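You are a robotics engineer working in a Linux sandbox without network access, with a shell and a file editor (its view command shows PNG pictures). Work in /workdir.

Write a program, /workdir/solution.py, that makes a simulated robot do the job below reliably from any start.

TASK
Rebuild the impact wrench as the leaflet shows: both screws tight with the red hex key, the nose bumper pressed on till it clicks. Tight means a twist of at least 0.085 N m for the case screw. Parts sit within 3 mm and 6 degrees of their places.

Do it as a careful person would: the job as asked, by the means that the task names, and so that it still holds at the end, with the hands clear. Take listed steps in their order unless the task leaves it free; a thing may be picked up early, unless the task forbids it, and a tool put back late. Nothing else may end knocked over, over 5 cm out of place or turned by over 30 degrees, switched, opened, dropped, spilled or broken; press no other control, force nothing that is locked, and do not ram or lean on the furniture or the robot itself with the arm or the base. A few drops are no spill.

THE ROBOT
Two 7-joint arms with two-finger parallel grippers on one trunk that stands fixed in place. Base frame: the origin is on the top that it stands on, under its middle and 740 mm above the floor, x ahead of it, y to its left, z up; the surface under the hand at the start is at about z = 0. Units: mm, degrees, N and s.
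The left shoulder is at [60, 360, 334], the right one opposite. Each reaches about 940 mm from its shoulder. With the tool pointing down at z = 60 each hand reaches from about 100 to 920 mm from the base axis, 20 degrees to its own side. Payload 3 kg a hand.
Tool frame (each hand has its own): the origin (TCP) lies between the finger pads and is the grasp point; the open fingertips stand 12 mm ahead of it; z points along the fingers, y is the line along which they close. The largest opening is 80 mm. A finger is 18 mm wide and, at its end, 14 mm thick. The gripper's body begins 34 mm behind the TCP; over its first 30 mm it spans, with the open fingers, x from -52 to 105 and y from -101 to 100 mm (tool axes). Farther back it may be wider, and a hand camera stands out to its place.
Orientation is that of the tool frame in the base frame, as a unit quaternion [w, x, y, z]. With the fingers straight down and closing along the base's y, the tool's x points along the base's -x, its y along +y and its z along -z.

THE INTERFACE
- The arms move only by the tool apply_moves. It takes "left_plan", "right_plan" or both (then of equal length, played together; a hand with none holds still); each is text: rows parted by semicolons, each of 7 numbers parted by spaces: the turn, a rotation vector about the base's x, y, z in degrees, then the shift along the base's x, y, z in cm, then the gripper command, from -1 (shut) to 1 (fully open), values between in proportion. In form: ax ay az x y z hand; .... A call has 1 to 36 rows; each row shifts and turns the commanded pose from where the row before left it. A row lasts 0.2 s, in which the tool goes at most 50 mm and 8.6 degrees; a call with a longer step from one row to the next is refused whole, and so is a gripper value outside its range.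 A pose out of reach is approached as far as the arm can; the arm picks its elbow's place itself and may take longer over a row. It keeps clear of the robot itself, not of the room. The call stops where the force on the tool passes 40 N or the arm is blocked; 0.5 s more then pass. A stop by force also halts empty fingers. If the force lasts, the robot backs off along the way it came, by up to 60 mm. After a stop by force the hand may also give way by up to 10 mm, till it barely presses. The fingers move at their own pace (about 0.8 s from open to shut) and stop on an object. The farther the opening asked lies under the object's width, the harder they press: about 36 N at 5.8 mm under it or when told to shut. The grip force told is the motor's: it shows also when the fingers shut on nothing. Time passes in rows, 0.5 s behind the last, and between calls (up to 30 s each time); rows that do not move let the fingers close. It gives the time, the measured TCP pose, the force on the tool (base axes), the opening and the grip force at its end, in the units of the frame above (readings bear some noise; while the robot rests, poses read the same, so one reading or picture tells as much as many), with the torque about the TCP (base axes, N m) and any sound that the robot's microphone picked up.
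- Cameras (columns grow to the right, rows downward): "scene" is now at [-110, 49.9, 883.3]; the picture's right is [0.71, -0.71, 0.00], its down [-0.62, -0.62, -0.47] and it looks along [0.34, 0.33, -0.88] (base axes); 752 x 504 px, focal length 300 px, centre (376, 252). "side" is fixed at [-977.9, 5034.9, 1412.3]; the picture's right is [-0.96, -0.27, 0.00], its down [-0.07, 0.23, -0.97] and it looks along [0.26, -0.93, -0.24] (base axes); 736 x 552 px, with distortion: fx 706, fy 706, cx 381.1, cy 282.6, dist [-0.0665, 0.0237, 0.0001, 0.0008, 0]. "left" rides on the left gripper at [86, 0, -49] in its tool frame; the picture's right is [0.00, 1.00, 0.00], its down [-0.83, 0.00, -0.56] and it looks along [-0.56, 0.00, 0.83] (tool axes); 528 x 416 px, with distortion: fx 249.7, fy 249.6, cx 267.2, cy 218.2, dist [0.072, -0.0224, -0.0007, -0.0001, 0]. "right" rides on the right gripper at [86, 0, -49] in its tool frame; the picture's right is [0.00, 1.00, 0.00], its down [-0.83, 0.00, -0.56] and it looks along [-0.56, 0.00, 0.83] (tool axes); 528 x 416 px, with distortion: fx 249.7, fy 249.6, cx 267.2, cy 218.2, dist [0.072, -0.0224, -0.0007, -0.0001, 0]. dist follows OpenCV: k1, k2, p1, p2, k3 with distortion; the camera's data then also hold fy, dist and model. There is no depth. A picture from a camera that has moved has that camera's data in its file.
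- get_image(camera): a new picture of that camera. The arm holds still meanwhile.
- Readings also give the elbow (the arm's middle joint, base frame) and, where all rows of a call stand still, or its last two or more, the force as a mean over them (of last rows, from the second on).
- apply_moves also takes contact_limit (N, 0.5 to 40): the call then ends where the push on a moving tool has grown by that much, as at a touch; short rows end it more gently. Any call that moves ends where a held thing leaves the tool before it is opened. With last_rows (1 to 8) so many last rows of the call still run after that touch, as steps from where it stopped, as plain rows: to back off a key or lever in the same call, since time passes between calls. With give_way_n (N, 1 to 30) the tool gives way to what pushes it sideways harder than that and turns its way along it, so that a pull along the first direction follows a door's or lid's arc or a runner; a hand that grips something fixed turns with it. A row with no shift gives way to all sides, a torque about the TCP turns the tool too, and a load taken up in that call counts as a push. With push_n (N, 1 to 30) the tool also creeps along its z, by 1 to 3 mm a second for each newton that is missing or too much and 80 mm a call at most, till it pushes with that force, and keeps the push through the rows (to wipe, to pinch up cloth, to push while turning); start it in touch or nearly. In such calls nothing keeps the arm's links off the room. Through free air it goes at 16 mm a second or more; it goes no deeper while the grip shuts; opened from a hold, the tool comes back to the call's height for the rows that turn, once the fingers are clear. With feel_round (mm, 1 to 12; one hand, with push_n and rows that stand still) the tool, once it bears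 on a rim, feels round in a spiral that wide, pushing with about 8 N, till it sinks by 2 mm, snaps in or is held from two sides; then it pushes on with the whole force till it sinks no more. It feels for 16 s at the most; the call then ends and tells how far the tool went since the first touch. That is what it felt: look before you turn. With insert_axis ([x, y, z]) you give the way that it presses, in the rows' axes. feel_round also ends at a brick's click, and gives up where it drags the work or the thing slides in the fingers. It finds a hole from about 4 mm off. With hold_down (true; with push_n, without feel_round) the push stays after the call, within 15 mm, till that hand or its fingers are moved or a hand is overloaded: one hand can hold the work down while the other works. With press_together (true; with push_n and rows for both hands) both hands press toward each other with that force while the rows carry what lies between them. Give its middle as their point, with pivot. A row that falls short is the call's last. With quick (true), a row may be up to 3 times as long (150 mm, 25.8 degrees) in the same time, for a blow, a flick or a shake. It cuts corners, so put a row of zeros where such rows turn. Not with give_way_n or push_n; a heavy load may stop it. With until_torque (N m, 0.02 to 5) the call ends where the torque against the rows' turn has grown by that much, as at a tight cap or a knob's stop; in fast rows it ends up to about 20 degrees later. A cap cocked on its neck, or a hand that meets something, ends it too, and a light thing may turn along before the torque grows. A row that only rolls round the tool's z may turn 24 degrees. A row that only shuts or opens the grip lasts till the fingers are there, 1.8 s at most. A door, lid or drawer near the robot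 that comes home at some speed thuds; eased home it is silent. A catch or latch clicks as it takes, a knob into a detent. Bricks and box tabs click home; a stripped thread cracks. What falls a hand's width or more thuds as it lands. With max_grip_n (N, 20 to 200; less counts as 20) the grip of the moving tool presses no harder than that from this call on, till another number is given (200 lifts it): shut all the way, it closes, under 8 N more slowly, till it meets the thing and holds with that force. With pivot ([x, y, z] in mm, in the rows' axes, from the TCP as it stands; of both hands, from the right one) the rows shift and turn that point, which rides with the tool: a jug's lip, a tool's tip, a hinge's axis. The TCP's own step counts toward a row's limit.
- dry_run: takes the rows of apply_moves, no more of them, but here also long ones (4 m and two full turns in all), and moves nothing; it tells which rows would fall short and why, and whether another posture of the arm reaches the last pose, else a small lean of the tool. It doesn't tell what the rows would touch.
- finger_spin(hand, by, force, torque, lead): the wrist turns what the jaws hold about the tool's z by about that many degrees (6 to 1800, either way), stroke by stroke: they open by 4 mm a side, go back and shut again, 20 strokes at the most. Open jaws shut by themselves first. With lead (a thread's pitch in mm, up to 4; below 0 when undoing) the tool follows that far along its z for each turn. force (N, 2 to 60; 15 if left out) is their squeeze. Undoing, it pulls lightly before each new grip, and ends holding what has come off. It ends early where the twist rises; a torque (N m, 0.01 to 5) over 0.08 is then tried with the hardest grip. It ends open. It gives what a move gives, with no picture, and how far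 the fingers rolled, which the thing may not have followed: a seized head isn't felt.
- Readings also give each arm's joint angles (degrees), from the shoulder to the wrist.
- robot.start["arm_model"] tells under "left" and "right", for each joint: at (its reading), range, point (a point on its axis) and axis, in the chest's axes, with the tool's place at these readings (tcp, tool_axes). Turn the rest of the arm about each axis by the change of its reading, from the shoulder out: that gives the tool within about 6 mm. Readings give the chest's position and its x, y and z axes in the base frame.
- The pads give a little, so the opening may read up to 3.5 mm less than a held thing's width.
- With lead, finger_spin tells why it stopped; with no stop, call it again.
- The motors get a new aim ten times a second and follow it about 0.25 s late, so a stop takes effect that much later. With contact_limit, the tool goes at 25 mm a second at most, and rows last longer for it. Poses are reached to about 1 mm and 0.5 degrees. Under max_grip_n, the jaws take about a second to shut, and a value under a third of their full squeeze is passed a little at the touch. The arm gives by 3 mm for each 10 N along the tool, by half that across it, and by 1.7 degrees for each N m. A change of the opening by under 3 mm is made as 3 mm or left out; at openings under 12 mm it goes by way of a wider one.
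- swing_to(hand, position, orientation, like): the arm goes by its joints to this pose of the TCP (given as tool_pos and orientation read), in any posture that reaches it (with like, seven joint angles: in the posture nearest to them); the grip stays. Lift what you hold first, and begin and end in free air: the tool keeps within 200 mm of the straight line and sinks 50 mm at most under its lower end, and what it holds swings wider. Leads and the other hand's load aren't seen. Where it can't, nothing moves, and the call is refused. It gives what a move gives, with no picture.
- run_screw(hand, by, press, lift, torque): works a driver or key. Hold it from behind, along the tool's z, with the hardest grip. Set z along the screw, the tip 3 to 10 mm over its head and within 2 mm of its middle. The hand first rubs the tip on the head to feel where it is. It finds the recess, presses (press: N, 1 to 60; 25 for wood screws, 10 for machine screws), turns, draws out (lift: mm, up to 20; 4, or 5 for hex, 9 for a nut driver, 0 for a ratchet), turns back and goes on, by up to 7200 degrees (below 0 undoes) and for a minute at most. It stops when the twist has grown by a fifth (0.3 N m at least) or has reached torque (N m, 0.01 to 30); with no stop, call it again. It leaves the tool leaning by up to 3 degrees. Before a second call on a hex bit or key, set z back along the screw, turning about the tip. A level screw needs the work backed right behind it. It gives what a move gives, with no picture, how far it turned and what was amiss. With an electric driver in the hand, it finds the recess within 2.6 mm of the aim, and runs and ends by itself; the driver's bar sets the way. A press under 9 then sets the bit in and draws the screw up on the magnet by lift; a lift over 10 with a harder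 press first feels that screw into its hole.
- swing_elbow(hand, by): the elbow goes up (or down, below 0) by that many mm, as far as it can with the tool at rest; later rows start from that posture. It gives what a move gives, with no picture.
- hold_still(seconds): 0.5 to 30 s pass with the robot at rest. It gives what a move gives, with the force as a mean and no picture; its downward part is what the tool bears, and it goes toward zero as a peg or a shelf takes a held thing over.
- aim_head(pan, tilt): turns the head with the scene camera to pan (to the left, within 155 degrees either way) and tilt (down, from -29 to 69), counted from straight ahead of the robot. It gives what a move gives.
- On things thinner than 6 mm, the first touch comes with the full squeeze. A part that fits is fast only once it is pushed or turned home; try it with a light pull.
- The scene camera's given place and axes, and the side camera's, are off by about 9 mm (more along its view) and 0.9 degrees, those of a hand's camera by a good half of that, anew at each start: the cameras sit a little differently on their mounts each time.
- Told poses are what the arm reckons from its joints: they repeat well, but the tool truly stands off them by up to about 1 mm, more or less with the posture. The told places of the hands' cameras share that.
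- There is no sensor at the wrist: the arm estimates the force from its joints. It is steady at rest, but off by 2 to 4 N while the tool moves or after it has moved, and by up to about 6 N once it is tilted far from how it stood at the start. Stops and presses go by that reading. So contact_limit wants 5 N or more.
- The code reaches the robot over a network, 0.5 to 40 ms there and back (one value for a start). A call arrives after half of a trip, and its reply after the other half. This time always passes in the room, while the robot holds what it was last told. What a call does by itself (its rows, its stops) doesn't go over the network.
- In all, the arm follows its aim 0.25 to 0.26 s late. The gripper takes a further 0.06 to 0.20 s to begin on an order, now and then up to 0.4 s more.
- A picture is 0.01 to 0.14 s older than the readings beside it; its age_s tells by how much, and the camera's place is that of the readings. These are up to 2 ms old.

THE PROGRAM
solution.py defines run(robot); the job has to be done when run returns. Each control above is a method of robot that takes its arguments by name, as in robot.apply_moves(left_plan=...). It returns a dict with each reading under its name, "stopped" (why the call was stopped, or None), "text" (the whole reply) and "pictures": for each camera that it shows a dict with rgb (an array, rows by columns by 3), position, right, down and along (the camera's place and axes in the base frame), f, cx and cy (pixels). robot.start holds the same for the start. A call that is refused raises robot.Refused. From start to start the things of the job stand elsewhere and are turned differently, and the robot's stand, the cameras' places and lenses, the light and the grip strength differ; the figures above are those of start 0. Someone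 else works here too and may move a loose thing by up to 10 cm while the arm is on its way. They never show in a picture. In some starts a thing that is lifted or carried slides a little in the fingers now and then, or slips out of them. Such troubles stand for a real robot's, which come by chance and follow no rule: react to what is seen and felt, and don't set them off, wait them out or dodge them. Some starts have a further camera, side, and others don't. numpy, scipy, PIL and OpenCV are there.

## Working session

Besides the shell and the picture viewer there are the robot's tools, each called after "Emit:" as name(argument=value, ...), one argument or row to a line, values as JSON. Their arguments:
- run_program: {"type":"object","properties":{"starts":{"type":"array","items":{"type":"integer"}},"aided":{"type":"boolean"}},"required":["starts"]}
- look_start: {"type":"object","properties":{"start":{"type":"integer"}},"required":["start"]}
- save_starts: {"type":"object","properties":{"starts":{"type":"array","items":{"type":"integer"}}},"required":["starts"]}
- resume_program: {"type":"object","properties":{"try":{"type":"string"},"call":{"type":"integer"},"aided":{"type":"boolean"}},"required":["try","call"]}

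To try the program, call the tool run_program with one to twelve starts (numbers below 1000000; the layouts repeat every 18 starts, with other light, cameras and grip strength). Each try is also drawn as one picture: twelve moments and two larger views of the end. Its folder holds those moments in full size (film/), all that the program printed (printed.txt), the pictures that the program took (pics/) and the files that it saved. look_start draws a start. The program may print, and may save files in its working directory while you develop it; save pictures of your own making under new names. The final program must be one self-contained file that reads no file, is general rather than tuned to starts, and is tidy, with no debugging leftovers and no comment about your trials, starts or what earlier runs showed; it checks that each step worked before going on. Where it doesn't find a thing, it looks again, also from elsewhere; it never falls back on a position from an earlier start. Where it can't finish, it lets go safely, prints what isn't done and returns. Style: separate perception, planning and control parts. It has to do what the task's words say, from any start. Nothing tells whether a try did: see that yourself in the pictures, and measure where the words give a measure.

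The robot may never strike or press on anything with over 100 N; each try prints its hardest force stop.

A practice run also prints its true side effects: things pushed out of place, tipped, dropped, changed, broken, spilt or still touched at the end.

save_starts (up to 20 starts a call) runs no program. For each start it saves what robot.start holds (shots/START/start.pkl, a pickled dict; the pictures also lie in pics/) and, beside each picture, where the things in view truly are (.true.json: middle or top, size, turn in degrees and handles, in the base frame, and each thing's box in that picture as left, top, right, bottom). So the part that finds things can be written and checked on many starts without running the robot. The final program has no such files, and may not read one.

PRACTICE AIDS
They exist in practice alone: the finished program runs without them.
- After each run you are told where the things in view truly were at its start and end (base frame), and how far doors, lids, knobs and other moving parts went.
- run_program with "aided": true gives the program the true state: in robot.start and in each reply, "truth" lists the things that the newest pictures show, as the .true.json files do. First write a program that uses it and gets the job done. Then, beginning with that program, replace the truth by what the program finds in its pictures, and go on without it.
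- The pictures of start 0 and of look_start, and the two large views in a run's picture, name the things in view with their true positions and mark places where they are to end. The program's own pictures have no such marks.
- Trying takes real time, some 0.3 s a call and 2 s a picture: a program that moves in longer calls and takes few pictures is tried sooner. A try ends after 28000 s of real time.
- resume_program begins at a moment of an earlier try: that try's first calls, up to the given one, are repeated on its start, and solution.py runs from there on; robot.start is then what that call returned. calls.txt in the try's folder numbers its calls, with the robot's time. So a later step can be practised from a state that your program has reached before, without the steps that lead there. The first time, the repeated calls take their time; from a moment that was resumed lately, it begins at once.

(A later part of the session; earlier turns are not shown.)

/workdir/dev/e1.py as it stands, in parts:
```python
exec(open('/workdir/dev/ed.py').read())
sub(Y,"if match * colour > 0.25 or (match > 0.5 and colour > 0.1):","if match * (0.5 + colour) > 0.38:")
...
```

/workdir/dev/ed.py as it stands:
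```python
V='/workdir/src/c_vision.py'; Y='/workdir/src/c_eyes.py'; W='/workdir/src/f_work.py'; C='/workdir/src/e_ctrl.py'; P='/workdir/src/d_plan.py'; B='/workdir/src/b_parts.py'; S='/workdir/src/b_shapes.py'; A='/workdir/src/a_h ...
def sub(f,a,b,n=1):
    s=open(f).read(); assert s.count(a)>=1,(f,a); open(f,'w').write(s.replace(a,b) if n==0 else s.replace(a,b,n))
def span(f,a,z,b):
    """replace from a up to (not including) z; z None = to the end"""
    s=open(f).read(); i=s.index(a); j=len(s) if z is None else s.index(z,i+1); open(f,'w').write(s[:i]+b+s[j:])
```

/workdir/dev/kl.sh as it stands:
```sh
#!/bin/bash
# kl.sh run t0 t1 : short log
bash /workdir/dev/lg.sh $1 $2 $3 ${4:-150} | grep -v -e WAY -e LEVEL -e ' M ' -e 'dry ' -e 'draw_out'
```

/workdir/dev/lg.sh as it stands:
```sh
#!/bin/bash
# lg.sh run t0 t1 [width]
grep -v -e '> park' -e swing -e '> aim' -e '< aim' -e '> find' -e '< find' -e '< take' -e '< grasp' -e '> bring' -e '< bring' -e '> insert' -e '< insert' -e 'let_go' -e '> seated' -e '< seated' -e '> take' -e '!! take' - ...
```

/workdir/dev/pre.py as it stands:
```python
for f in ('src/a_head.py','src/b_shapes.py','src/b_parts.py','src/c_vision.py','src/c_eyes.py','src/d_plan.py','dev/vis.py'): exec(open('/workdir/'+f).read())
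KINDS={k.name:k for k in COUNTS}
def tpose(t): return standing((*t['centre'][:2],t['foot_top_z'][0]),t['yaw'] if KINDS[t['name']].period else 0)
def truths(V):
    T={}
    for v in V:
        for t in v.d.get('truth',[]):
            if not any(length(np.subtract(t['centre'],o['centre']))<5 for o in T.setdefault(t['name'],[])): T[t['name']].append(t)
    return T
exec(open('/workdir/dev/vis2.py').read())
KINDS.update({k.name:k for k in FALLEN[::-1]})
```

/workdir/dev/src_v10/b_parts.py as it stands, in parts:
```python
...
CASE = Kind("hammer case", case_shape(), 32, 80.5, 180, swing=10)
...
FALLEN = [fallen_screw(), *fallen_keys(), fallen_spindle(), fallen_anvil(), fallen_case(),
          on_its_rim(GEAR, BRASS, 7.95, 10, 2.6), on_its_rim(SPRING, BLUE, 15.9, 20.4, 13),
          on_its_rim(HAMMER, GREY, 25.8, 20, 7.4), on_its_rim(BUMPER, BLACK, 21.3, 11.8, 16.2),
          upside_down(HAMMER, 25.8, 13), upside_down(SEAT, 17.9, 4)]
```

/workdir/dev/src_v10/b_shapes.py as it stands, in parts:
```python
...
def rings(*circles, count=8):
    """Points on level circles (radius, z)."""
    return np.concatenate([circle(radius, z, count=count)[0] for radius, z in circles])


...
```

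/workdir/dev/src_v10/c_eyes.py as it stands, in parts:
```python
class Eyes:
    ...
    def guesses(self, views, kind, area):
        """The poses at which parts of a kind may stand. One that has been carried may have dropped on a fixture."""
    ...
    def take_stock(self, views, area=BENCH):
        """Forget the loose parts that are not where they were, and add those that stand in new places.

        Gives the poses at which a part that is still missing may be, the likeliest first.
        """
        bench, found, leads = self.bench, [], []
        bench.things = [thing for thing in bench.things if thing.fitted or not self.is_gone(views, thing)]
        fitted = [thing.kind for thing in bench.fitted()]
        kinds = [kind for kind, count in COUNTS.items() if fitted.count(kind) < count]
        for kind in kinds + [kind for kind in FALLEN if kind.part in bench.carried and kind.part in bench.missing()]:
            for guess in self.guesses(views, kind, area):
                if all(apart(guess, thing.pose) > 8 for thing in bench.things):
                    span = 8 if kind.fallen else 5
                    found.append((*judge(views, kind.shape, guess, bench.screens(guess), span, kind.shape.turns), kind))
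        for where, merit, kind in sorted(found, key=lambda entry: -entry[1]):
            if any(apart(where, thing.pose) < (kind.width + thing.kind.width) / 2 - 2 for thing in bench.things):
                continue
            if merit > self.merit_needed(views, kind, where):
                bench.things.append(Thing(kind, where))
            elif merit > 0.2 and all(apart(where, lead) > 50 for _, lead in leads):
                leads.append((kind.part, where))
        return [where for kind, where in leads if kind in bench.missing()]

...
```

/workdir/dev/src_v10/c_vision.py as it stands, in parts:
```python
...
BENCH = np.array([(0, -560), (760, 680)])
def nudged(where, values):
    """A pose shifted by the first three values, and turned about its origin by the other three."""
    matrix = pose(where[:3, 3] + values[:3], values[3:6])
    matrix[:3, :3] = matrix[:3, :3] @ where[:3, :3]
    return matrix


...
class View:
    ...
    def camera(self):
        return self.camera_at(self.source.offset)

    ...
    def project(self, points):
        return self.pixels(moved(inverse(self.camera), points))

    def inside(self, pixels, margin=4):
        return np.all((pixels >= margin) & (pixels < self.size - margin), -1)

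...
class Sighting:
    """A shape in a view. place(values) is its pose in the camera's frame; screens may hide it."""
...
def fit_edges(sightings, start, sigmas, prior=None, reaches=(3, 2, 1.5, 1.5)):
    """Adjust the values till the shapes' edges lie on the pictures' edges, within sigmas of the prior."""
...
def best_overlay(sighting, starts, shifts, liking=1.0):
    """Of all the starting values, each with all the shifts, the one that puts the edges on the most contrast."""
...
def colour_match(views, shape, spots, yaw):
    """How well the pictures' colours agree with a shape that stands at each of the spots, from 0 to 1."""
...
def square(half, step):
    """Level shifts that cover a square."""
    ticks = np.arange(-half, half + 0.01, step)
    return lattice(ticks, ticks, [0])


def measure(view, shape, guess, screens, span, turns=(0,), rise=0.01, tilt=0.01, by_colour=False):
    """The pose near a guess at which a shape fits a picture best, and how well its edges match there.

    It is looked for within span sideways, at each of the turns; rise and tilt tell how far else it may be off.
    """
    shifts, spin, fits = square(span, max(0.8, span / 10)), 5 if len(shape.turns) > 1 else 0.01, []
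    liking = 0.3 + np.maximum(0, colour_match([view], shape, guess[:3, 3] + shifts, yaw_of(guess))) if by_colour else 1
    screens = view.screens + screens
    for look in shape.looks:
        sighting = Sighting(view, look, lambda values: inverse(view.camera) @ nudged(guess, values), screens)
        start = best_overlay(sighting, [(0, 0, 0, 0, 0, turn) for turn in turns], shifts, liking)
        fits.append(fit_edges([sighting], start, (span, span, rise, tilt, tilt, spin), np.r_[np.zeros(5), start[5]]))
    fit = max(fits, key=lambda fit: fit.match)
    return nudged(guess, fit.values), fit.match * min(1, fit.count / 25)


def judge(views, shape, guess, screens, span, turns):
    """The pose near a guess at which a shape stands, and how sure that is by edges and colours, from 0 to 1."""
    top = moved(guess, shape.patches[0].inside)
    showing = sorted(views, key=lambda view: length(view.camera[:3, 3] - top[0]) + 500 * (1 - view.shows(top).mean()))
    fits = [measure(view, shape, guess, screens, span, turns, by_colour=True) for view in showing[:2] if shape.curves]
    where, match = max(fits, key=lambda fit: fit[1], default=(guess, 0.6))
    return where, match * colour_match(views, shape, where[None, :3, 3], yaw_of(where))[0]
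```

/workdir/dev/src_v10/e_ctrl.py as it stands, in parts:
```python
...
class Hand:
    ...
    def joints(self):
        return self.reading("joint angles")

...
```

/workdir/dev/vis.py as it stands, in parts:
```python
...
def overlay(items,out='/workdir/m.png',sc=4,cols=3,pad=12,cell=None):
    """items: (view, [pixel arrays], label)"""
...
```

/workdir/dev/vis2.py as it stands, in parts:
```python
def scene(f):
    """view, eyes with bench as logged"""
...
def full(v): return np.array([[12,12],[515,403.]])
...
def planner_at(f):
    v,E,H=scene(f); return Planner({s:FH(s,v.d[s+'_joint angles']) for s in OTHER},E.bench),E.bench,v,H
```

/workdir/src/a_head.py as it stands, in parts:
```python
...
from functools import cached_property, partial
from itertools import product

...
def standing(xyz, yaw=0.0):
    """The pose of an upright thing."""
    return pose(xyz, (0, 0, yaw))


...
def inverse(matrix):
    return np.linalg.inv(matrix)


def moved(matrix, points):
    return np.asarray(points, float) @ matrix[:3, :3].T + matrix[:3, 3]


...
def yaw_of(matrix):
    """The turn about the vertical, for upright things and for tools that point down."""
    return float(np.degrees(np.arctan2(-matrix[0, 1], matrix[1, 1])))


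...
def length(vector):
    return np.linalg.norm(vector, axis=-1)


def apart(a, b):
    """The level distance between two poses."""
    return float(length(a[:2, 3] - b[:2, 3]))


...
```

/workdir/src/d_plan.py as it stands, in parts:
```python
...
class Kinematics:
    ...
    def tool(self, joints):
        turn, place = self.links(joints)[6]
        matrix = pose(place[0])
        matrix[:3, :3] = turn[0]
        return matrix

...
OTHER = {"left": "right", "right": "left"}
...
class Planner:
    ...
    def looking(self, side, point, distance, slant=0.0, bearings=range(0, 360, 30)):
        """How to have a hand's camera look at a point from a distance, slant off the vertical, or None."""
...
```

```bash
cd /workdir && cat dev/slips.py | head -30; python3 dev/slips.py 2>&1 | cut -c1-190 | tail -60; bash dev/kl.sh 052_start127 1225 1300 | head -50
```

```text
import glob,re,sys,pickle,os
n=0
for r in sorted(glob.glob('/workdir/runs/*')):
    if os.path.basename(r)[:3]<sys.argv[1] or not os.path.exists(r+'/log.txt'): continue
    L=open(r+'/log.txt').read().split('\n'); n+=1
    for i,l in enumerate(L):
        if 'left the tool' in l or (re.search(r'gap (0|1)\.\d ',l) and any('Gone' in x for x in L[i+1:i+4])):
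            g=[x for x in L[i+1:i+6] if 'Gone' in x]
            if not g: continue
            kind=re.search(r"Gone\('the (.*?) does",g[0])[1]; c=int(re.search(r'#(\d+)',l)[1]); out=None
            for f in sorted(glob.glob(r+'/0*.pkl')):
                if int(os.path.basename(f)[:4])>c:
                    T=[(t['centre'],t['tilt']) for t in pickle.load(open(f,'rb')).get('truth',[]) if t['name']==kind]
                    if T: out=T; break
            m=re.search(r'#\d+ (\w+) \w <(\S+) (\S+) (\S+)',l)
            print(os.path.basename(r)[:3],r[-2:],kind.split()[-1],m[1],m[2],m[3],m[4],'->',out)
print(n)
Traceback (most recent call last):
  File "/workdir/dev/slips.py", line 4, in <module>
    if os.path.basename(r)[:3]<sys.argv[1] or not os.path.exists(r+'/log.txt'): continue
                               ~~~~~~~~^^^
IndexError: list index out of range
1225 #685 l <224.2 -285.5 113.5 y-150.5 t0.1> F [-1.3 0 1.8] gap 31 {cl: 8} 
1227 #686 l <224.3 -285.5 113.5 y-150.5 t0.1> F [-1.4 -0.1 1.8] gap 15.1 
1228 #687 l <224.5 -285.6 160.4 y-150.5 t0> F [-1.6 -1.2 2.3] gap 0 : the held thing left the tool
1229 #688 l <224.4 -285.4 160.8 y-150.5 t0.1> F [-1.5 -1.8 -0.4] gap 22.9 
1229 !! grasp Gone('the red hex key does not stay where it is meant to be')
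1229 !! tighten Gone('the red hex key does not stay where it is meant to be')
1229 > search <224.4 -285.4 160.8 y-150.5 t0.1>
1235 #690 l <268.1 -285.5 250.7 y0.1 t34.4> F [-3 -1.1 0.8] gap 80 
1235 STOCK + key<228 -282.3 4 y31.2 t0> 
1235 > tighten seat<-41 0 71 y0 t0>
1235 > grasp key<228 -282.3 4 y31.2 t0> Reach(left <228 -282.3 114 y-148.8 t0> hover72 c23 q[74 29 1 100 -1 51 -73.])
1243 #693 l <227.8 -282.4 185.9 y-148.8 t0.1> F [-1.8 -2.3 0.1] gap 31.6 
1244 #695 l <230.8 -281.5 161 y-148.8 t0.1> F [-2.1 0.7 -0.4] gap 31.6 
1247 #698 l <229.8 -281.3 114.3 y-149.3 t0.1> F [-2.2 -1 2.4] gap 31.6 {cl: 8} 
1248 #699 l <229.7 -281.4 114.4 y-149.3 t0.1> F [-1.7 -1.3 2 ] gap 15.1 
1250 #700 l <229.7 -281.4 161 y-149.4 t0.2> F [-2.4 -1.9 0.4] gap 0 : the held thing left the tool
1251 #701 l <229.7 -281.1 161.2 y-149.3 t0.1> F [-2.4 0.5 1.2] gap 22.9 
1251 !! grasp Gone('the red hex key does not stay where it is meant to be')
1251 !! tighten Gone('the red hex key does not stay where it is meant to be')
1251 > search <229.7 -281.1 161.2 y-149.3 t0.1>
1256 #703 l <272.9 -281.3 251.1 y0.1 t34.4> F [-4.7 -0.1 0.8] gap 80 
1256 STOCK + key<228.1 -282.3 4 y27.7 t0> 
1256 > tighten seat<-41 0 71 y0 t0>
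1256 > grasp key<228.1 -282.3 4 y27.7 t0> Reach(left <228.1 -282.3 114 y-152.3 t0> hover72 c22 q[73 29 3 100 -2 51 -76.])
1264 #706 l <228.2 -282.1 185.9 y-152.3 t0> F [-1.6 0.9 0.8] gap 31.3 
1266 #708 l <227.6 -283.9 160.7 y-152.3 t0> F [-2.4 1.6 0.1] gap 31.3 
1268 #711 l <227.1 -283.5 113.9 y-152.3 t0> F [-2.7 -2.5 1.5] gap 31.3 {cl: 8} 
1269 #712 l <227 -283.7 114 y-152.6 t0> F [-1.3 -2.8 2.3] gap 15.1 
1271 #713 l <227.6 -283.2 161.5 y-152.6 t0> F [-1.9 0 0.2] gap 15.1 
1272 #715 l <227 -282.9 229.6 y-152.6 t0> F [-1.8 0.2 1.5] gap 15.1 
1275 #717 l <285.6 -140.7 311.6 y-89 t0.2> F [-1.9 0.3 1.1] gap 15.1 
1277 grip m0.52 [2.7 0.1 0.2 -0.1 -3.8 -0.2] 
1279 #721 l <284.4 -143.9 257 y-91 t3.6> F [-2.4 -0.7 0.1] gap 15.1 
1279 grip m0.55 [-0.1 0.1 -0.1 -0.4 -0.1 -0.1] 
1280 #723 l <285.6 -144 255 y-91 t3.8> F [-2.4 -0.3 1.2] gap 15.1 
```

```bash
cd /workdir && python3 dev/slips.py 020 2>&1 | cut -c1-190 | tail -70
```

```text
026 36 hammer apply 267.9 277.0 134.8 -> None
028 46 hammer swing 328.4 -122.1 207.3 -> [([383.0, -345.0, 13.0], 180)]
028 49 gear swing 241.1 62.3 184.5 -> [([237.0, 67.0, 5.0], 0), ([299.0, -100.0, 75.0], 0), ([278.0, -88.0, 75.0], 0)]
029 44 case apply 406.2 -295.0 178.2 -> [([389.0, -292.0, 46.0], 0)]
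029 44 key apply 224.7 -211.1 160.9 -> [([223.0, -210.0, 62.0], 2)]
029 46 anvil apply 300.5 139.7 91.8 -> [([302.0, 139.0, 25.0], 0)]
030 46 anvil apply 302.3 137.0 111.3 -> [([301.0, 138.0, 25.0], 0)]
030 46 anvil apply 300.4 138.2 146.0 -> [([302.0, 137.0, 25.0], 0)]
031 55 spindle apply 253.1 34.2 152.8 -> [([248.0, 12.0, 34.0], 0)]
031 55 anvil swing 390.4 56.1 178.9 -> [([400.0, 72.0, 25.0], 0)]
033 57 hammer swing 107.5 74.9 194.9 -> [([105.0, 71.0, 13.0], 0)]
033 59 bumper swing 300.7 54.7 200.4 -> [([415.0, 87.0, 6.0], 180)]
037 65 gear swing 435.5 76.3 177.7 -> [([298.0, 200.0, 75.0], 0), ([500.0, 13.0, 9.0], 90), ([419.0, 537.0, 5.0], 0)]
038 66 spindle apply 349.8 539.8 169.2 -> [([282.0, 406.0, 17.0], 115)]
038 66 screw swing 474.3 239.5 90.2 -> None
038 66 screw apply 496.1 242.7 119.5 -> None
039 68 anvil apply 336.0 175.2 104.7 -> [([336.0, 176.0, 25.0], 0)]
039 71 hammer apply 366.9 153.4 202.6 -> [([371.0, 190.0, 13.0], 0)]
039 72 seat apply 335.9 231.7 207.0 -> [([151.0, 266.0, 6.0], 0)]
039 72 seat apply 168.3 254.8 183.9 -> [([139.0, 296.0, 6.0], 180)]
040 75 spindle apply 278.4 156.3 132.4 -> None
040 75 anvil apply 382.4 145.1 116.4 -> None
040 75 anvil apply 371.8 123.2 196.3 -> None
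040 88 seat apply 88.5 -125.7 107.5 -> None
040 88 case apply 389.5 -225.2 298.2 -> None
041 92 spring apply 433.9 -254.1 175.1 -> [([286.0, 0.0, 171.0], 180)]
041 92 spring apply 508.2 -283.8 99.3 -> [([286.0, 0.0, 171.0], 180)]
045 08 spindle apply 431.9 507.9 128.1 -> None
045 13 gear apply 310.9 -12.9 156.8 -> None
050 18 hammer apply 436.7 -234.7 104.5 -> [([435.0, -232.0, 13.0], 0)]
050 18 key apply 231.8 -410.1 153.7 -> [([226.0, -411.0, 62.0], 1)]
050 19 gear apply 374.9 428.1 134.3 -> [([299.0, 200.0, 75.0], 0), ([363.0, 427.0, 5.0], 0), ([419.0, 537.0, 5.0], 0)]
050 19 anvil apply 316.2 337.0 120.3 -> [([316.0, 338.0, 25.0], 0)]
050 19 screw apply 225.7 -31.6 125.5 -> [([285.0, 241.0, 105.0], 0), ([226.0, -35.0, 40.0], 1)]
051 22 gear apply 351.0 -120.9 139.4 -> [([347.0, -151.0, 5.0], 0), ([403.0, 374.0, 5.0], 0), ([460.0, 177.0, 5.0], 0)]
051 22 washer apply 292.9 -48.5 195.0 -> [([345.0, -34.0, 2.0], 180)]
051 22 key apply 315.2 -107.1 263.7 -> [([299.0, -119.0, 8.0], 90)]
051 37 screw apply 271.8 117.9 262.5 -> [([285.0, 241.0, 105.0], 0), ([213.0, 131.0, 4.0], 88)]
051 37 key apply 339.3 5.9 132.5 -> None
051 37 key apply 393.7 -13.6 132.9 -> None
051 39 key apply 261.2 92.0 88.4 -> None
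051 39 key apply 261.3 71.9 27.0 -> None
051 39 key apply 268.9 48.1 74.8 -> None
051 39 key swing 354.7 28.2 233.0 -> None
051 39 key apply 229.3 91.4 87.5 -> None
051 39 key apply 230.4 92.6 132.8 -> None
051 39 key swing 384.7 79.7 355.1 -> None
051 39 key apply 230.0 91.4 107.1 -> None
051 39 key apply 229.5 92.2 97.3 -> None
051 39 key apply 274.0 94.9 133.6 -> None
052 25 seat swing 41.0 166.9 268.3 -> None
052 25 seat apply 35.4 180.4 83.3 -> None
052 27 key apply 224.5 -285.6 160.4 -> None
052 27 key apply 229.7 -281.4 161.0 -> None
052 28 case swing 288.3 210.7 228.3 -> None
98
```

```bash
cd /workdir && sed -n 478,500p runs/052_start128/log.txt | cut -c1-150; sed -n 680,686p runs/052_start128/log.txt | cut -c1-150; cat src/b_shapes.py | sed -n 95,185p; ls runs/052_start128/*.pkl | sed -n 44,62p
```

```text
 345.0    #267 swing r <331.9 211.1 250.6 y0.3 t34.2> F [1.2 0.7 0. ] gap 40.0  dq2 
 346.3    #268 apply r <331.9 211.1 250.6 y0.3 t34.2> F [1.  0.9 0. ] gap 79.9   
 346.3    LEADS [<23.1 12.7 -0.0 y-92.8 t0.0> <156.8 446.2 0.0 y67.3 t0.0>]
 351.0    #270 swing r <331.9 210.9 361.2 y0.3 t34.0> F [ 1.5  0.5 -1.4] gap 79.9  dq1 
 353.8    #271 swing r <625.6 -424.2 497.0 y-9.5 t11.5> F [0.  0.6 1.2] gap 79.9  dq1 
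 355.9    #272 swing r <125.5 -900.2 411.0 y-17.2 t20.6> F [-2.3  0.1  1.4] gap 79.9  dq1 
 358.2    #273 swing l <416.2 664.5 350.1 y-4.7 t14.9> F [-0.5  1.1 -0.3] gap 21.8  dq2 
 360.4    #274 swing l <437.6 378.0 250.8 y-30.2 t34.2> F [-0.2  0.2 -1.4] gap 21.8  dq3 
 361.7    #275 apply l <437.6 378.3 250.6 y-29.8 t34.3> F [-0.4  0.5 -1.7] gap 79.9   
 363.6    #277 swing l <433.1 99.8 250.7 y0.2 t34.1> F [-1.5  0.5 -2.1] gap 79.9  dq0 
 366.0    #279 swing l <189.9 -103.9 250.7 y-90.3 t34.5> F [ 1.3 -0.2 -2.3] gap 79.9  dq3 
 368.8    #281 swing l <308.2 -308.0 250.6 y30.1 t34.2> F [-1.4 -0.2 -1.3] gap 79.9  dq1 
 370.0    #283 swing l <308.6 -307.6 360.7 y30.0 t34.2> F [ 0.7 -0.3 -1.8] gap 79.9  dq1 
 372.5    #284 swing l <658.3 364.4 547.4 y19.6 t15.1> F [0.6 0.1 0.5] gap 79.9  dq3 
 374.1    #285 swing l <474.8 730.3 547.8 y18.9 t16.3> F [ 1.4 -1.2  1.5] gap 79.9  dq1 
 375.7    #286 swing l <144.6 903.6 427.7 y17.8 t23.2> F [ 2.3 -0.9  0.8] gap 79.9  dq4 
 376.8    #287 swing l <145.7 903.4 318.2 y17.8 t23.0> F [2.5 0.5 0.6] gap 79.9  dq2 
 379.6    #288 swing r <434.8 -638.3 383.4 y-23.0 t20.1> F [-1.   0.8  1.8] gap 79.9  dq1 
 381.5    #289 swing r <437.3 -301.6 250.9 y-30.1 t34.1> F [-0.2  0.6  1. ] gap 79.9  dq3 
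 383.3    #291 swing r <422.7 -20.5 250.8 y-0.1 t34.3> F [ 0.8  0.7 -1.1] gap 79.9  dq1 
 385.1    #293 swing r <222.9 149.2 251.2 y-0.0 t34.2> F [1.2 1.1 0. ] gap 79.9  dq2 
 387.5    #295 swing r <317.1 377.7 250.9 y-30.0 t34.2> F [-0.6 -0.3  0. ] gap 79.9  dq1 
 387.5    LEADS [<173.8 453.7 -0.0 y-67.4 t0.0>]
 732.0      #485 swing r <328.9 -560.1 254.5 y-0.1 t24.1> F [ 0.9  1.  -0.1] gap 79.9  dq1 
 732.0      LEADS [<173.0 462.4 -0.0 y-70.4 t0.0>]
 737.6      #487 swing r <127.0 -901.0 411.7 y-17.2 t20.8> F [-0.7  0.9  1. ] gap 79.9  dq1 
 741.5      #488 swing l <172.8 461.5 254.3 y60.0 t24.3> F [-0.4  0.3 -0.2] gap 79.9  dq0 
 741.5      STOCK + case<154.4 446.9 0.0 y-49.2 t0.0> 
 741.5    > take_fallen case<154.4 446.9 0.0 y-49.2 t0.0> seat<284.1 0.7 70.0 y90.1 t0.0>
 741.5      > take case<154.4 446.9 0.0 y-49.2 t0.0> seat<284.1 0.7 70.0 y90.1 t0.0>
    """A range of colours: redness, yellowness and lightness, as logarithms against the wood of the bench."""
    low: tuple
    high: tuple

    def likeness(self, colours):
        beyond = np.maximum(np.maximum(self.low - colours, colours - self.high), 0) / (0.04, 0.05, 0.18)
        return np.exp(-(beyond ** 2).sum(-1))


@dataclass
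class Patch:
    """Points of a shape that show in a paint, and points round them that do not."""
    paint: Paint
    inside: np.ndarray
    outside: np.ndarray


def rings(*circles, count=8):
    """Points on level circles (radius, z)."""
    return np.concatenate([circle(radius, z, count=count)[0] for radius, z in circles])


def lattice(xs, ys, zs):
    return np.stack(np.meshgrid(xs, ys, zs, indexing="ij"), -1).reshape(-1, 3).astype(float)


class Shape:
    """Solids that hide things, edges and flanks of tubes that show in a picture, and patches of colour.

    The colours are tried at each of the yaws, and then the edges at each of the turns from the best yaw.
    """

    def __init__(self, solids, edges=(), flanks=(), patches=(), yaws=(0,), turns=(0,)):
        self.solids, self.curves, self.flanks = list(solids), list(edges), list(flanks)
        self.patches, self.yaws, self.turns = patches, yaws, turns
        self.corners = np.concatenate([solid.corners() for solid in self.solids])
        self.reach = length(self.corners[:, :2]).max()
        self.step = np.clip(self.reach / 8, 3, 7)
        self.looks = [self]

    def columns(self, where):
        """Upright columns that cover the shape at this pose."""
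        if tilt_of(where) < 10:
            return [solid.column(where) for solid in self.solids]
        corners = moved(where, self.corners)
        middle = corners[:, :2].mean(0)
        return [(*middle, 0, 0, 0, length(corners[:, :2] - middle).max(), corners[:, 2].max())]

    def hides(self, points, eye):
        hidden = np.zeros(len(points), bool)
        for solid in self.solids:
            hidden |= solid.blocks(points, eye - points)
        return hidden

    def edges(self, eye):
        """The points and tangents of the edges that can be seen from the eye."""
        curves = list(self.curves)
        for tube in self.flanks:
            toward = eye[:2] - tube.at
            spread = np.degrees(np.arccos(min(1.0, tube.radius / max(length(toward), 1e-6))))
            for side in (spread, -spread):
                foot = tube.at + tube.radius * heading(np.degrees(np.arctan2(toward[1], toward[0])) + side)[:2]
                curves.append(line((*foot, tube.low), (*foot, tube.high)))
        points, tangents = (np.concatenate(column) for column in zip(*curves))
        seen = ~self.hides(points, eye)
        return points[seen], tangents[seen]


class Fallen(Shape):
    """A shape that has tipped over toward x and rests on the bench. Its frame is under a point of the upright shape.

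    If it can rock about its own axis, it has further looks for that.
    """

    def __init__(self, whole, tilt, roll, point, yaws=range(0, 360, 4), turns=(-4, -2, 0, 2, 4), rocks=()):
        attitude = pose(turn=(0, tilt, 0)) @ standing((0, 0, 0), roll) @ pose(np.negative(point))
        self.whole, self.rest = whole, raised(attitude, -moved(attitude, whole.corners)[:, 2].min())
        laid = partial(moved, self.rest)
        bounds = [(laid(solid.corners()).min(0), laid(solid.corners()).max(0)) for solid in whole.solids]
        boxes = [Prism(rectangle(*(high - low)[:2] / 2, (low + high)[:2] / 2), low[2], high[2]) for low, high in bounds]
        patches = [Patch(patch.paint, laid(patch.inside), laid(patch.outside)) for patch in whole.patches]
        super().__init__(boxes, whole.curves, [], patches, yaws, turns)
        self.step = np.clip(max(box.high for box in boxes) / 10, 3, 7)
        self.looks += [Fallen(whole, tilt, roll + rock, point) for rock in rocks]

    def hides(self, points, eye):
        return self.whole.hides(moved(inverse(self.rest), points), moved(inverse(self.rest), eye))

    def edges(self, eye):
        points, tangents = self.whole.edges(moved(inverse(self.rest), eye))
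        return moved(self.rest, points), tangents @ self.rest[:3, :3].T
runs/052_start128/0199_seated.pkl
runs/052_start128/0202_find_hammer.pkl
runs/052_start128/0204_find_hammer.pkl
runs/052_start128/0215_aim_hammer.pkl
runs/052_start128/0217_aim_hammer.pkl
runs/052_start128/0224_seated.pkl
runs/052_start128/0227_find_anvil.pkl
runs/052_start128/0229_find_anvil.pkl
runs/052_start128/0240_aim_anvil.pkl
runs/052_start128/0242_aim_anvil.pkl
runs/052_start128/0249_seated.pkl
runs/052_start128/0253_find_case.pkl
runs/052_start128/0255_find_case.pkl
runs/052_start128/0269_search.pkl
runs/052_start128/0276_search.pkl
runs/052_start128/0278_search.pkl
runs/052_start128/0280_search.pkl
runs/052_start128/0282_search.pkl
runs/052_start128/0290_search.pkl
```

```bash
cd /workdir && cat > /tmp/t4.py <<'EOF'
exec(open('/workdir/dev/pre.py').read())
items=[]
for n in (269,296,489,610):
    f=glob.glob('/workdir/runs/052_start128/%04d*.pkl'%n)[0]; v,E,H=scene(f)
    ring=v.project(moved(standing((60,360,0)),rings((91,0),count=40)))
    ring=ring[v.inside(ring)]
    items.append((v,[full(v),ring],str(n)))
overlay(items,sc=1.2,cols=2)
f=glob.glob('/workdir/runs/052_start128/0489*.pkl')[0]
Pl,Bn,v,H=planner_at(f)
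for side in OTHER:
  for d,s in ((340,10),(340,20),(340,30),(340,40),(260,10),(260,25),(260,40),(200,10),(200,30)):
    t=time.time(); r=Pl.looking(side,(157,446,0),d,s); print(side,d,s,r and (round(r.cost),r.tool[:3,3],r.joints.round()),'%.1fs'%(time.time()-t))
EOF
python3 /tmp/t4.py
```

```text
left 340 10 None 0.0s
left 340 20 None 0.0s
left 340 30 None 0.0s
left 340 40 (34, array([267.87, 510.01, 220.05]), array([ -14.,  -46.,  -26.,  173.,  -22.,   59., -169.])) 0.0s
left 260 10 None 0.0s
left 260 25 None 0.0s
left 260 40 None 0.0s
left 200 10 None 0.0s
left 200 30 None 0.0s
right 340 10 None 0.1s
right 340 20 None 0.0s
right 340 30 None 0.1s
right 340 40 (15, array([267.87, 381.99, 220.05]), array([ 73.,  48.,   0.,  63.,   6.,  68., -79.])) 0.1s
right 260 10 None 0.1s
right 260 25 None 0.0s
right 260 40 (59, array([223.34, 407.7 , 158.77]), array([ 44.,  83.,  82.,  55., -75.,  84., -52.])) 0.1s
right 200 10 None 0.1s
right 200 30 None 0.0s
```

View /workdir/m.png

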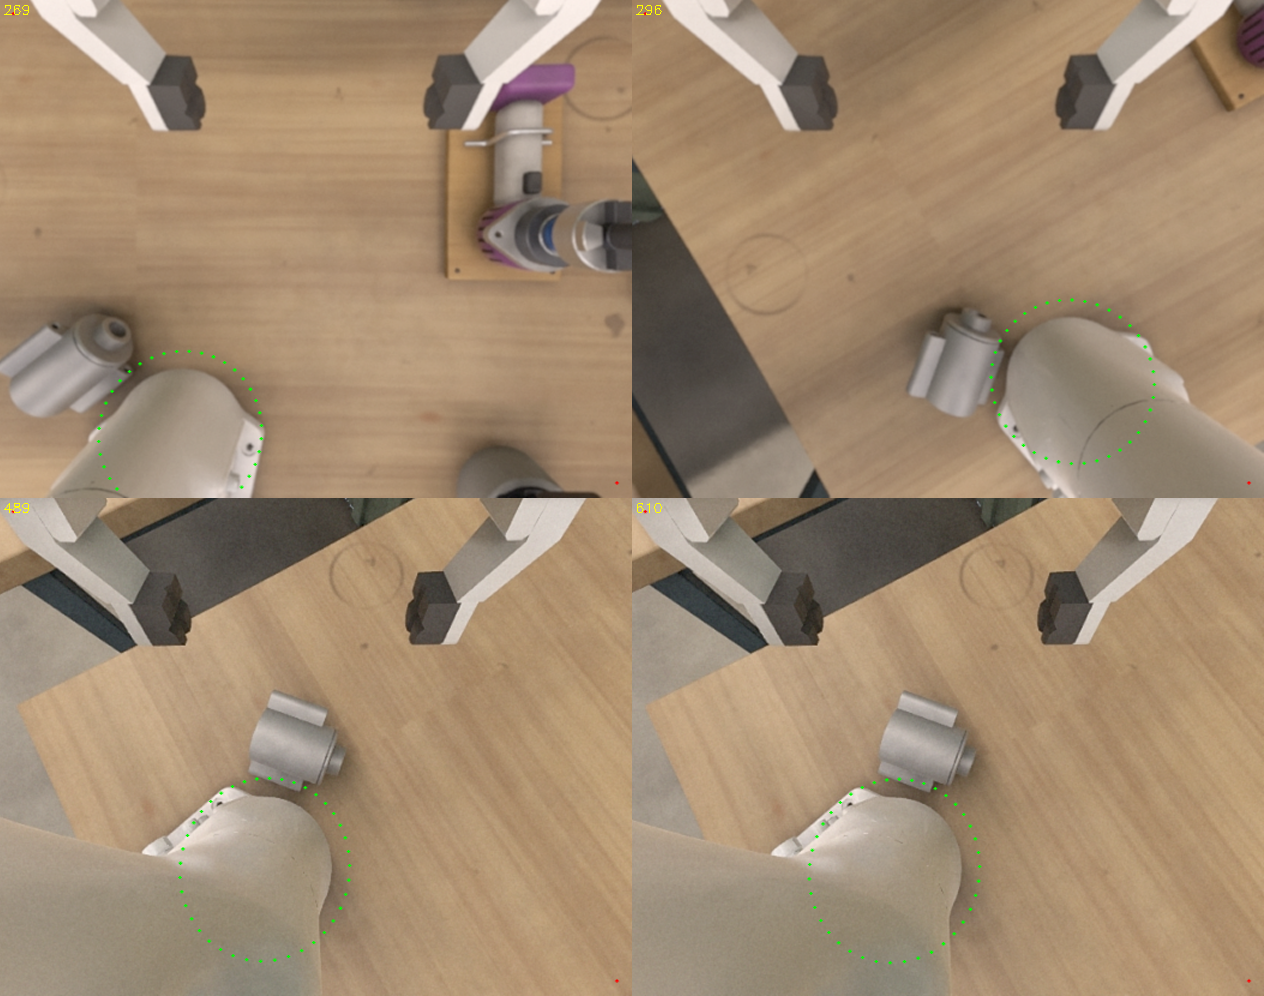

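```bash
cd /workdir && cat > /tmp/t5.py <<'EOF'
exec(open('/workdir/dev/pre.py').read())
FC=[k for k in FALLEN if k.part is CASE][0]
for n in (269,296,489,610):
    f=glob.glob('/workdir/runs/052_start128/%04d*.pkl'%n)[0]; v,E,H=scene(f); E.bench.carried.add(CASE)
    T=standing((155,447,0),-50)
    w,m=measure(v,FC.shape,T,[],4,(-4,0,4)); print(n,'true: edges %.2f'%m,w[:2,3],'colour %.2f'%colour_match([v],FC.shape,w[None,:3,3],yaw_of(w))[0],'dist %.0f'%length(v.camera[:3,3]-T[:3,3]))
    for g in E.guesses([v],FC,BENCH):
        w,m=judge([v],FC.shape,g,[],8,FC.shape.turns); print('   guess',g[:2,3],round(yaw_of(g)),'->',w[:2,3],round(yaw_of(w)),'%.2f'%m)
EOF
python3 /tmp/t5.py
```

```text
269 true: edges 0.57 [155.82 449.28] colour 0.60 dist 441
   guess [ 24.49 419.79] -135 -> [ 20.24 418.94] 89 0.07
   guess [146.97 474.9 ] 135 -> [144.8  468.27] -141 0.19
   guess [24.49  9.5 ] -90 -> [23.13 12.68] -93 0.28
   guess [ 42.87 303.44] 150 -> [ 45.97 305.55] -43 0.15
296 true: edges 0.50 [156.78 449.5 ] colour 0.93 dist 373
   guess [140.84 444.28] -30 -> [146.78 449.68] 42 0.01
   guess [336.8  676.98] -90 -> [339.38 675.33] -100 0.09
   guess [391.91 670.86] -75 -> [395.85 675.39] 0 0.06
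   guess [165.34 670.86] -75 -> [158.46 670.89] -160 0.05
489 true: edges 0.60 [154.51 447.02] colour 0.98 dist 349
   guess [153.09 450.41] -60 -> [154.43 446.94] -49 0.59
   guess [318.43 676.98] -60 -> [318.09 677.2 ] -40 0.25
   guess [251.07 676.98] -90 -> [245.62 678.55] -52 0.05
   guess [  0.   676.98] 60 -> [  7.67 681.57] -11 0.00
610 true: edges 0.61 [154.77 447.1 ] colour 0.99 dist 349
   guess [159.22 450.41] -60 -> [154.76 447.08] -50 0.60
   guess [312.31 676.98] 90 -> [318.   676.73] -39 0.23
   guess [251.07 676.98] -90 -> [253.65 679.77] -53 0.06
   guess [ 12.25 676.98] 60 -> [ 20.39 683.23] 18 -0.04
```

```bash
cd /workdir && sed -i 's/judge(\[v\],FC.shape,g,\[\],8,/judge([v],FC.shape,g,[],max(8,FC.height\/4),/; s/for n in (269,296,489,610):/for n in [int(os.path.basename(p)[:4]) for p in sorted(glob.glob("\/workdir\/runs\/052_start128\/*search*.pkl"))][:45]:/' /tmp/t5.py && python3 - <<'EOF'
s=open('/tmp/t5.py').read()
s=s.replace("    w,m=measure(v,FC","    if not v.inside(v.project(T[:3,3]+(0,0,30)),20) or length(v.camera[:3,3]-T[:3,3])>520: continue\n    w,m=measure(v,FC")
s=s.replace("        w,m=judge","        if apart(g,T)>60: continue\n        print('   old %.2f'%judge([v],FC.shape,g,[],8,FC.shape.turns)[1],end='')\n        w,m=judge")
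open('/tmp/t5.py','w').write(s)
EOF
python3 /tmp/t5.py; sed -n 1,94p src/b_shapes.py | grep -n "def \|class "
```

```text
269 true: edges 0.57 [155.82 449.28] colour 0.60 dist 441
   old 0.19   guess [146.97 474.9 ] 135 -> [143.93 469.54] -143 0.18
276 true: edges 0.64 [153.24 448.88] colour 0.68 dist 432
   old 0.57   guess [134.72 450.41] 120 -> [134.73 452.62] 138 0.56
294 true: edges 0.50 [156.69 449.96] colour 0.98 dist 460
   old 0.13   guess [146.97 456.53] 120 -> [145.74 444.84] -164 0.09
296 true: edges 0.50 [156.78 449.5 ] colour 0.93 dist 373
   old 0.01   guess [140.84 444.28] -30 -> [148.22 449.8 ] 44 -0.01
301 true: edges 0.52 [155.13 447.3 ] colour 0.83 dist 385
   old 0.21   guess [140.84 444.28] -150 -> [144.74 438.94] 36 0.20
   old 0.04   guess [165.34 493.27] 60 -> [169.93 482.13] -37 0.02
338 true: edges 0.45 [157.02 448.94] colour 0.83 dist 403
   old 0.18   guess [140.84 444.28] -30 -> [148.9  453.31] 134 0.18
374 true: edges 0.68 [154.18 447.46] colour 0.58 dist 435
   old 0.28   guess [146.97 456.53] -60 -> [146.78 456.3 ] 129 0.28
393 true: edges 0.50 [156.74 450.26] colour 0.97 dist 460
   old 0.08   guess [146.97 450.41] 120 -> [144.97 445.37] -161 0.09
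395 true: edges 0.52 [157.07 449.07] colour 0.93 dist 373
   old 0.48   guess [153.09 444.28] -45 -> [157.08 449.08] -50 0.48
400 true: edges 0.51 [155.16 447.7 ] colour 0.83 dist 386
   old 0.27   guess [134.72 450.41] -150 -> [145.06 439.54] 36 0.22
   old 0.11   guess [177.59 413.66] -105 -> [168.1  427.87] 73 0.11
437 true: edges 0.46 [157.09 449.04] colour 0.81 dist 402
   old 0.19   guess [146.97 450.41] -30 -> [149.26 453.32] 133 0.19
448 true: edges 0.68 [153.84 447.29] colour 0.52 dist 434
   old 0.12   guess [140.84 444.28] -30 -> [146.66 455.83] 129 0.27
11:class Tube:
19:    def blocks(self, points, rays):
30:    def corners(self):
34:    def column(self, where):
40:class Prism:
46:    def blocks(self, points, rays):
56:    def corners(self):
59:    def column(self, where):
65:def rectangle(half_x, half_y, at=(0, 0)):
69:def circle(radius, z, at=(0, 0), arc=(0, 360), count=None):
77:def line(start, end, count=None):
85:def border(outline, z):
89:def uprights(outline, low, high):
94:class Paint:
```

```bash
cd /workdir && cat > /tmp/e2.py <<'EOF'
exec(open('/workdir/dev/ed.py').read())
span(V,'def measure(view','def judge(','''def measure(view, shape, guess, screens, span, turns=(0,), rise=0.01, tilt=0.01, by_colour=False):
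    """The pose near a guess at which a shape fits a picture best, and how well its edges match there.

    It is looked for within span sideways, at each of the turns; rise and tilt tell how far else it may be off.
    Turns that go all round are tried a sector at a time.
    """
    def liking(shifts, turn):
        colours = by_colour and colour_match([view], shape, guess[:3, 3] + shifts, yaw_of(guess) + turn)
        return 0.3 + np.maximum(0, colours)

    shifts, spin, fits = square(span, max(0.8, span / 10)), 5 if len(shape.turns) > 1 else 0.01, []
    sectors = [list(some) for _, some in groupby(turns, lambda turn: np.ptp(turns) > 180 and round(turn / 45))]
    screens = view.screens + screens
    for look, some in product(shape.looks, sectors):
        sighting = Sighting(view, look, lambda values: inverse(view.camera) @ nudged(guess, values), screens)
        start = best_overlay(sighting, [(0, 0, 0, 0, 0, turn) for turn in some], shifts, liking(shifts, np.mean(some)))
        fits.append(fit_edges([sighting], start, (span, span, rise, tilt, tilt, spin), np.r_[np.zeros(5), start[5]]))
    fit = max(fits, key=lambda fit: fit.match * liking(fit.values[None, :3], fit.values[5]))
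    return nudged(guess, fit.values), fit.match * min(1, fit.count / 25)


''')
sub(A,'from itertools import product','from itertools import groupby, product')
sub(Y,'span = 8 if kind.fallen else 5','span = max(8, kind.height / 4) if kind.fallen else 5')
EOF
python3 /tmp/e2.py; time python3 /tmp/t5.py
```

```text
269 true: edges 0.57 [155.82 449.28] colour 0.60 dist 441
   old 0.22   guess [146.97 474.9 ] 135 -> [145.43 461.07] 130 0.32
276 true: edges 0.64 [153.24 448.88] colour 0.68 dist 432
   old 0.73   guess [134.72 450.41] 120 -> [143.2  461.26] 129 0.75
294 true: edges 0.50 [156.69 449.96] colour 0.98 dist 460
   old 0.57   guess [146.97 456.53] 120 -> [150.97 456.85] 129 0.57
296 true: edges 0.50 [156.78 449.5 ] colour 0.93 dist 373
   old 0.28   guess [140.84 444.28] -30 -> [156.78 449.51] -50 0.46
301 true: edges 0.52 [155.13 447.3 ] colour 0.83 dist 385
   old 0.43   guess [140.84 444.28] -150 -> [155.33 447.59] -52 0.44
   old 0.12   guess [165.34 493.27] 60 -> [175.   477.13] 124 0.12
338 true: edges 0.45 [157.02 448.94] colour 0.83 dist 403
   old 0.22   guess [140.84 444.28] -30 -> [155.88 447.66] -48 0.36
374 true: edges 0.68 [154.18 447.46] colour 0.58 dist 435
   old 0.40   guess [146.97 456.53] -60 -> [147.68 455.39] -51 0.38
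393 true: edges 0.50 [156.74 450.26] colour 0.97 dist 460
   old 0.55   guess [146.97 450.41] 120 -> [150.85 457.32] 130 0.56
395 true: edges 0.52 [157.07 449.07] colour 0.93 dist 373
   old 0.48   guess [153.09 444.28] -45 -> [157.08 449.08] -50 0.48
400 true: edges 0.51 [155.16 447.7 ] colour 0.83 dist 386
   old 0.46   guess [134.72 450.41] -150 -> [144.66 457.74] -144 0.45
   old 0.24   guess [177.59 413.66] -105 -> [164.19 426.79] -117 0.27
437 true: edges 0.46 [157.09 449.04] colour 0.81 dist 402
   old 0.35   guess [146.97 450.41] -30 -> [157.24 449.13] -51 0.37
448 true: edges 0.68 [153.84 447.29] colour 0.52 dist 434
   old 0.34   guess [140.84 444.28] -30 -> [153.83 447.29] -51 0.36
real	0m23.447s
user	0m23.470s
sys	0m0.135s
```

```bash
cd /workdir && sed -i 's/fit = max(fits, key=lambda fit: fit.match \* liking/fit = max(fits, key=lambda fit: fit.support * liking/' src/c_vision.py && python3 /tmp/t5.py; grep -l "fallen hammer case" runs/*/log.txt runs/*/printed.txt 2>/dev/null | head; for d in runs/04[0-8]*; do echo -n "$d $(ls $d/*.pkl 2>/dev/null| wc -l) $(grep -c 'take_fallen' $d/log.txt); "; done
```

```text
269 true: edges 0.57 [155.82 449.28] colour 0.60 dist 441
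   old 0.22   guess [146.97 474.9 ] 135 -> [145.43 461.07] 130 0.32
276 true: edges 0.64 [153.24 448.88] colour 0.68 dist 432
   old 0.73   guess [134.72 450.41] 120 -> [147.69 441.08] -39 0.30
294 true: edges 0.50 [156.69 449.96] colour 0.98 dist 460
   old 0.49   guess [146.97 456.53] 120 -> [156.71 449.99] -51 0.49
296 true: edges 0.50 [156.78 449.5 ] colour 0.93 dist 373
   old 0.27   guess [140.84 444.28] -30 -> [156.78 449.51] -50 0.46
301 true: edges 0.52 [155.13 447.3 ] colour 0.83 dist 385
   old 0.21   guess [140.84 444.28] -150 -> [155.33 447.59] -52 0.44
   old 0.04   guess [165.34 493.27] 60 -> [175.   477.13] 124 0.12
338 true: edges 0.45 [157.02 448.94] colour 0.83 dist 403
   old 0.22   guess [140.84 444.28] -30 -> [155.88 447.66] -48 0.36
374 true: edges 0.68 [154.18 447.46] colour 0.58 dist 435
   old 0.40   guess [146.97 456.53] -60 -> [147.68 455.39] -51 0.38
393 true: edges 0.50 [156.74 450.26] colour 0.97 dist 460
   old 0.48   guess [146.97 450.41] 120 -> [156.84 450.34] -51 0.49
395 true: edges 0.52 [157.07 449.07] colour 0.93 dist 373
   old 0.48   guess [153.09 444.28] -45 -> [157.08 449.08] -50 0.48
400 true: edges 0.51 [155.16 447.7 ] colour 0.83 dist 386
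   old 0.27   guess [134.72 450.41] -150 -> [145.06 439.54] 36 0.22
   old 0.11   guess [177.59 413.66] -105 -> [162.01 421.05] 54 0.11
437 true: edges 0.46 [157.09 449.04] colour 0.81 dist 402
   old 0.35   guess [146.97 450.41] -30 -> [157.24 449.13] -51 0.37
448 true: edges 0.68 [153.84 447.29] colour 0.52 dist 434
   old 0.27   guess [140.84 444.28] -30 -> [153.83 447.29] -51 0.36
runs/044_start95/log.txt
runs/052_start128/log.txt
runs/044_start95/printed.txt
runs/052_start128/printed.txt
runs/040_start73 202 0; runs/040_start74 165 0; runs/040_start75 80 0; runs/040_start76 140 0; runs/040_start88 265 0; runs/040_start90 253 0; runs/041_start92 305 4; runs/042_start93 14 0; runs/043_start93 87 20; runs/044_start94 111 4; runs/044_start95 215 8; runs/045_start108 143 0; runs/045_start109 158 0; runs/045_start111 143 0; runs/045_start113 198 0; runs/045_start116 156 0; runs/045_start117 191 0; runs/046_start117 1 0; runs/047_start117 0 ; runs/048_start117 0 ; grep: runs/047_start117/log.txt: No such file or directory
grep: runs/048_start117/log.txt: No such file or directory
```

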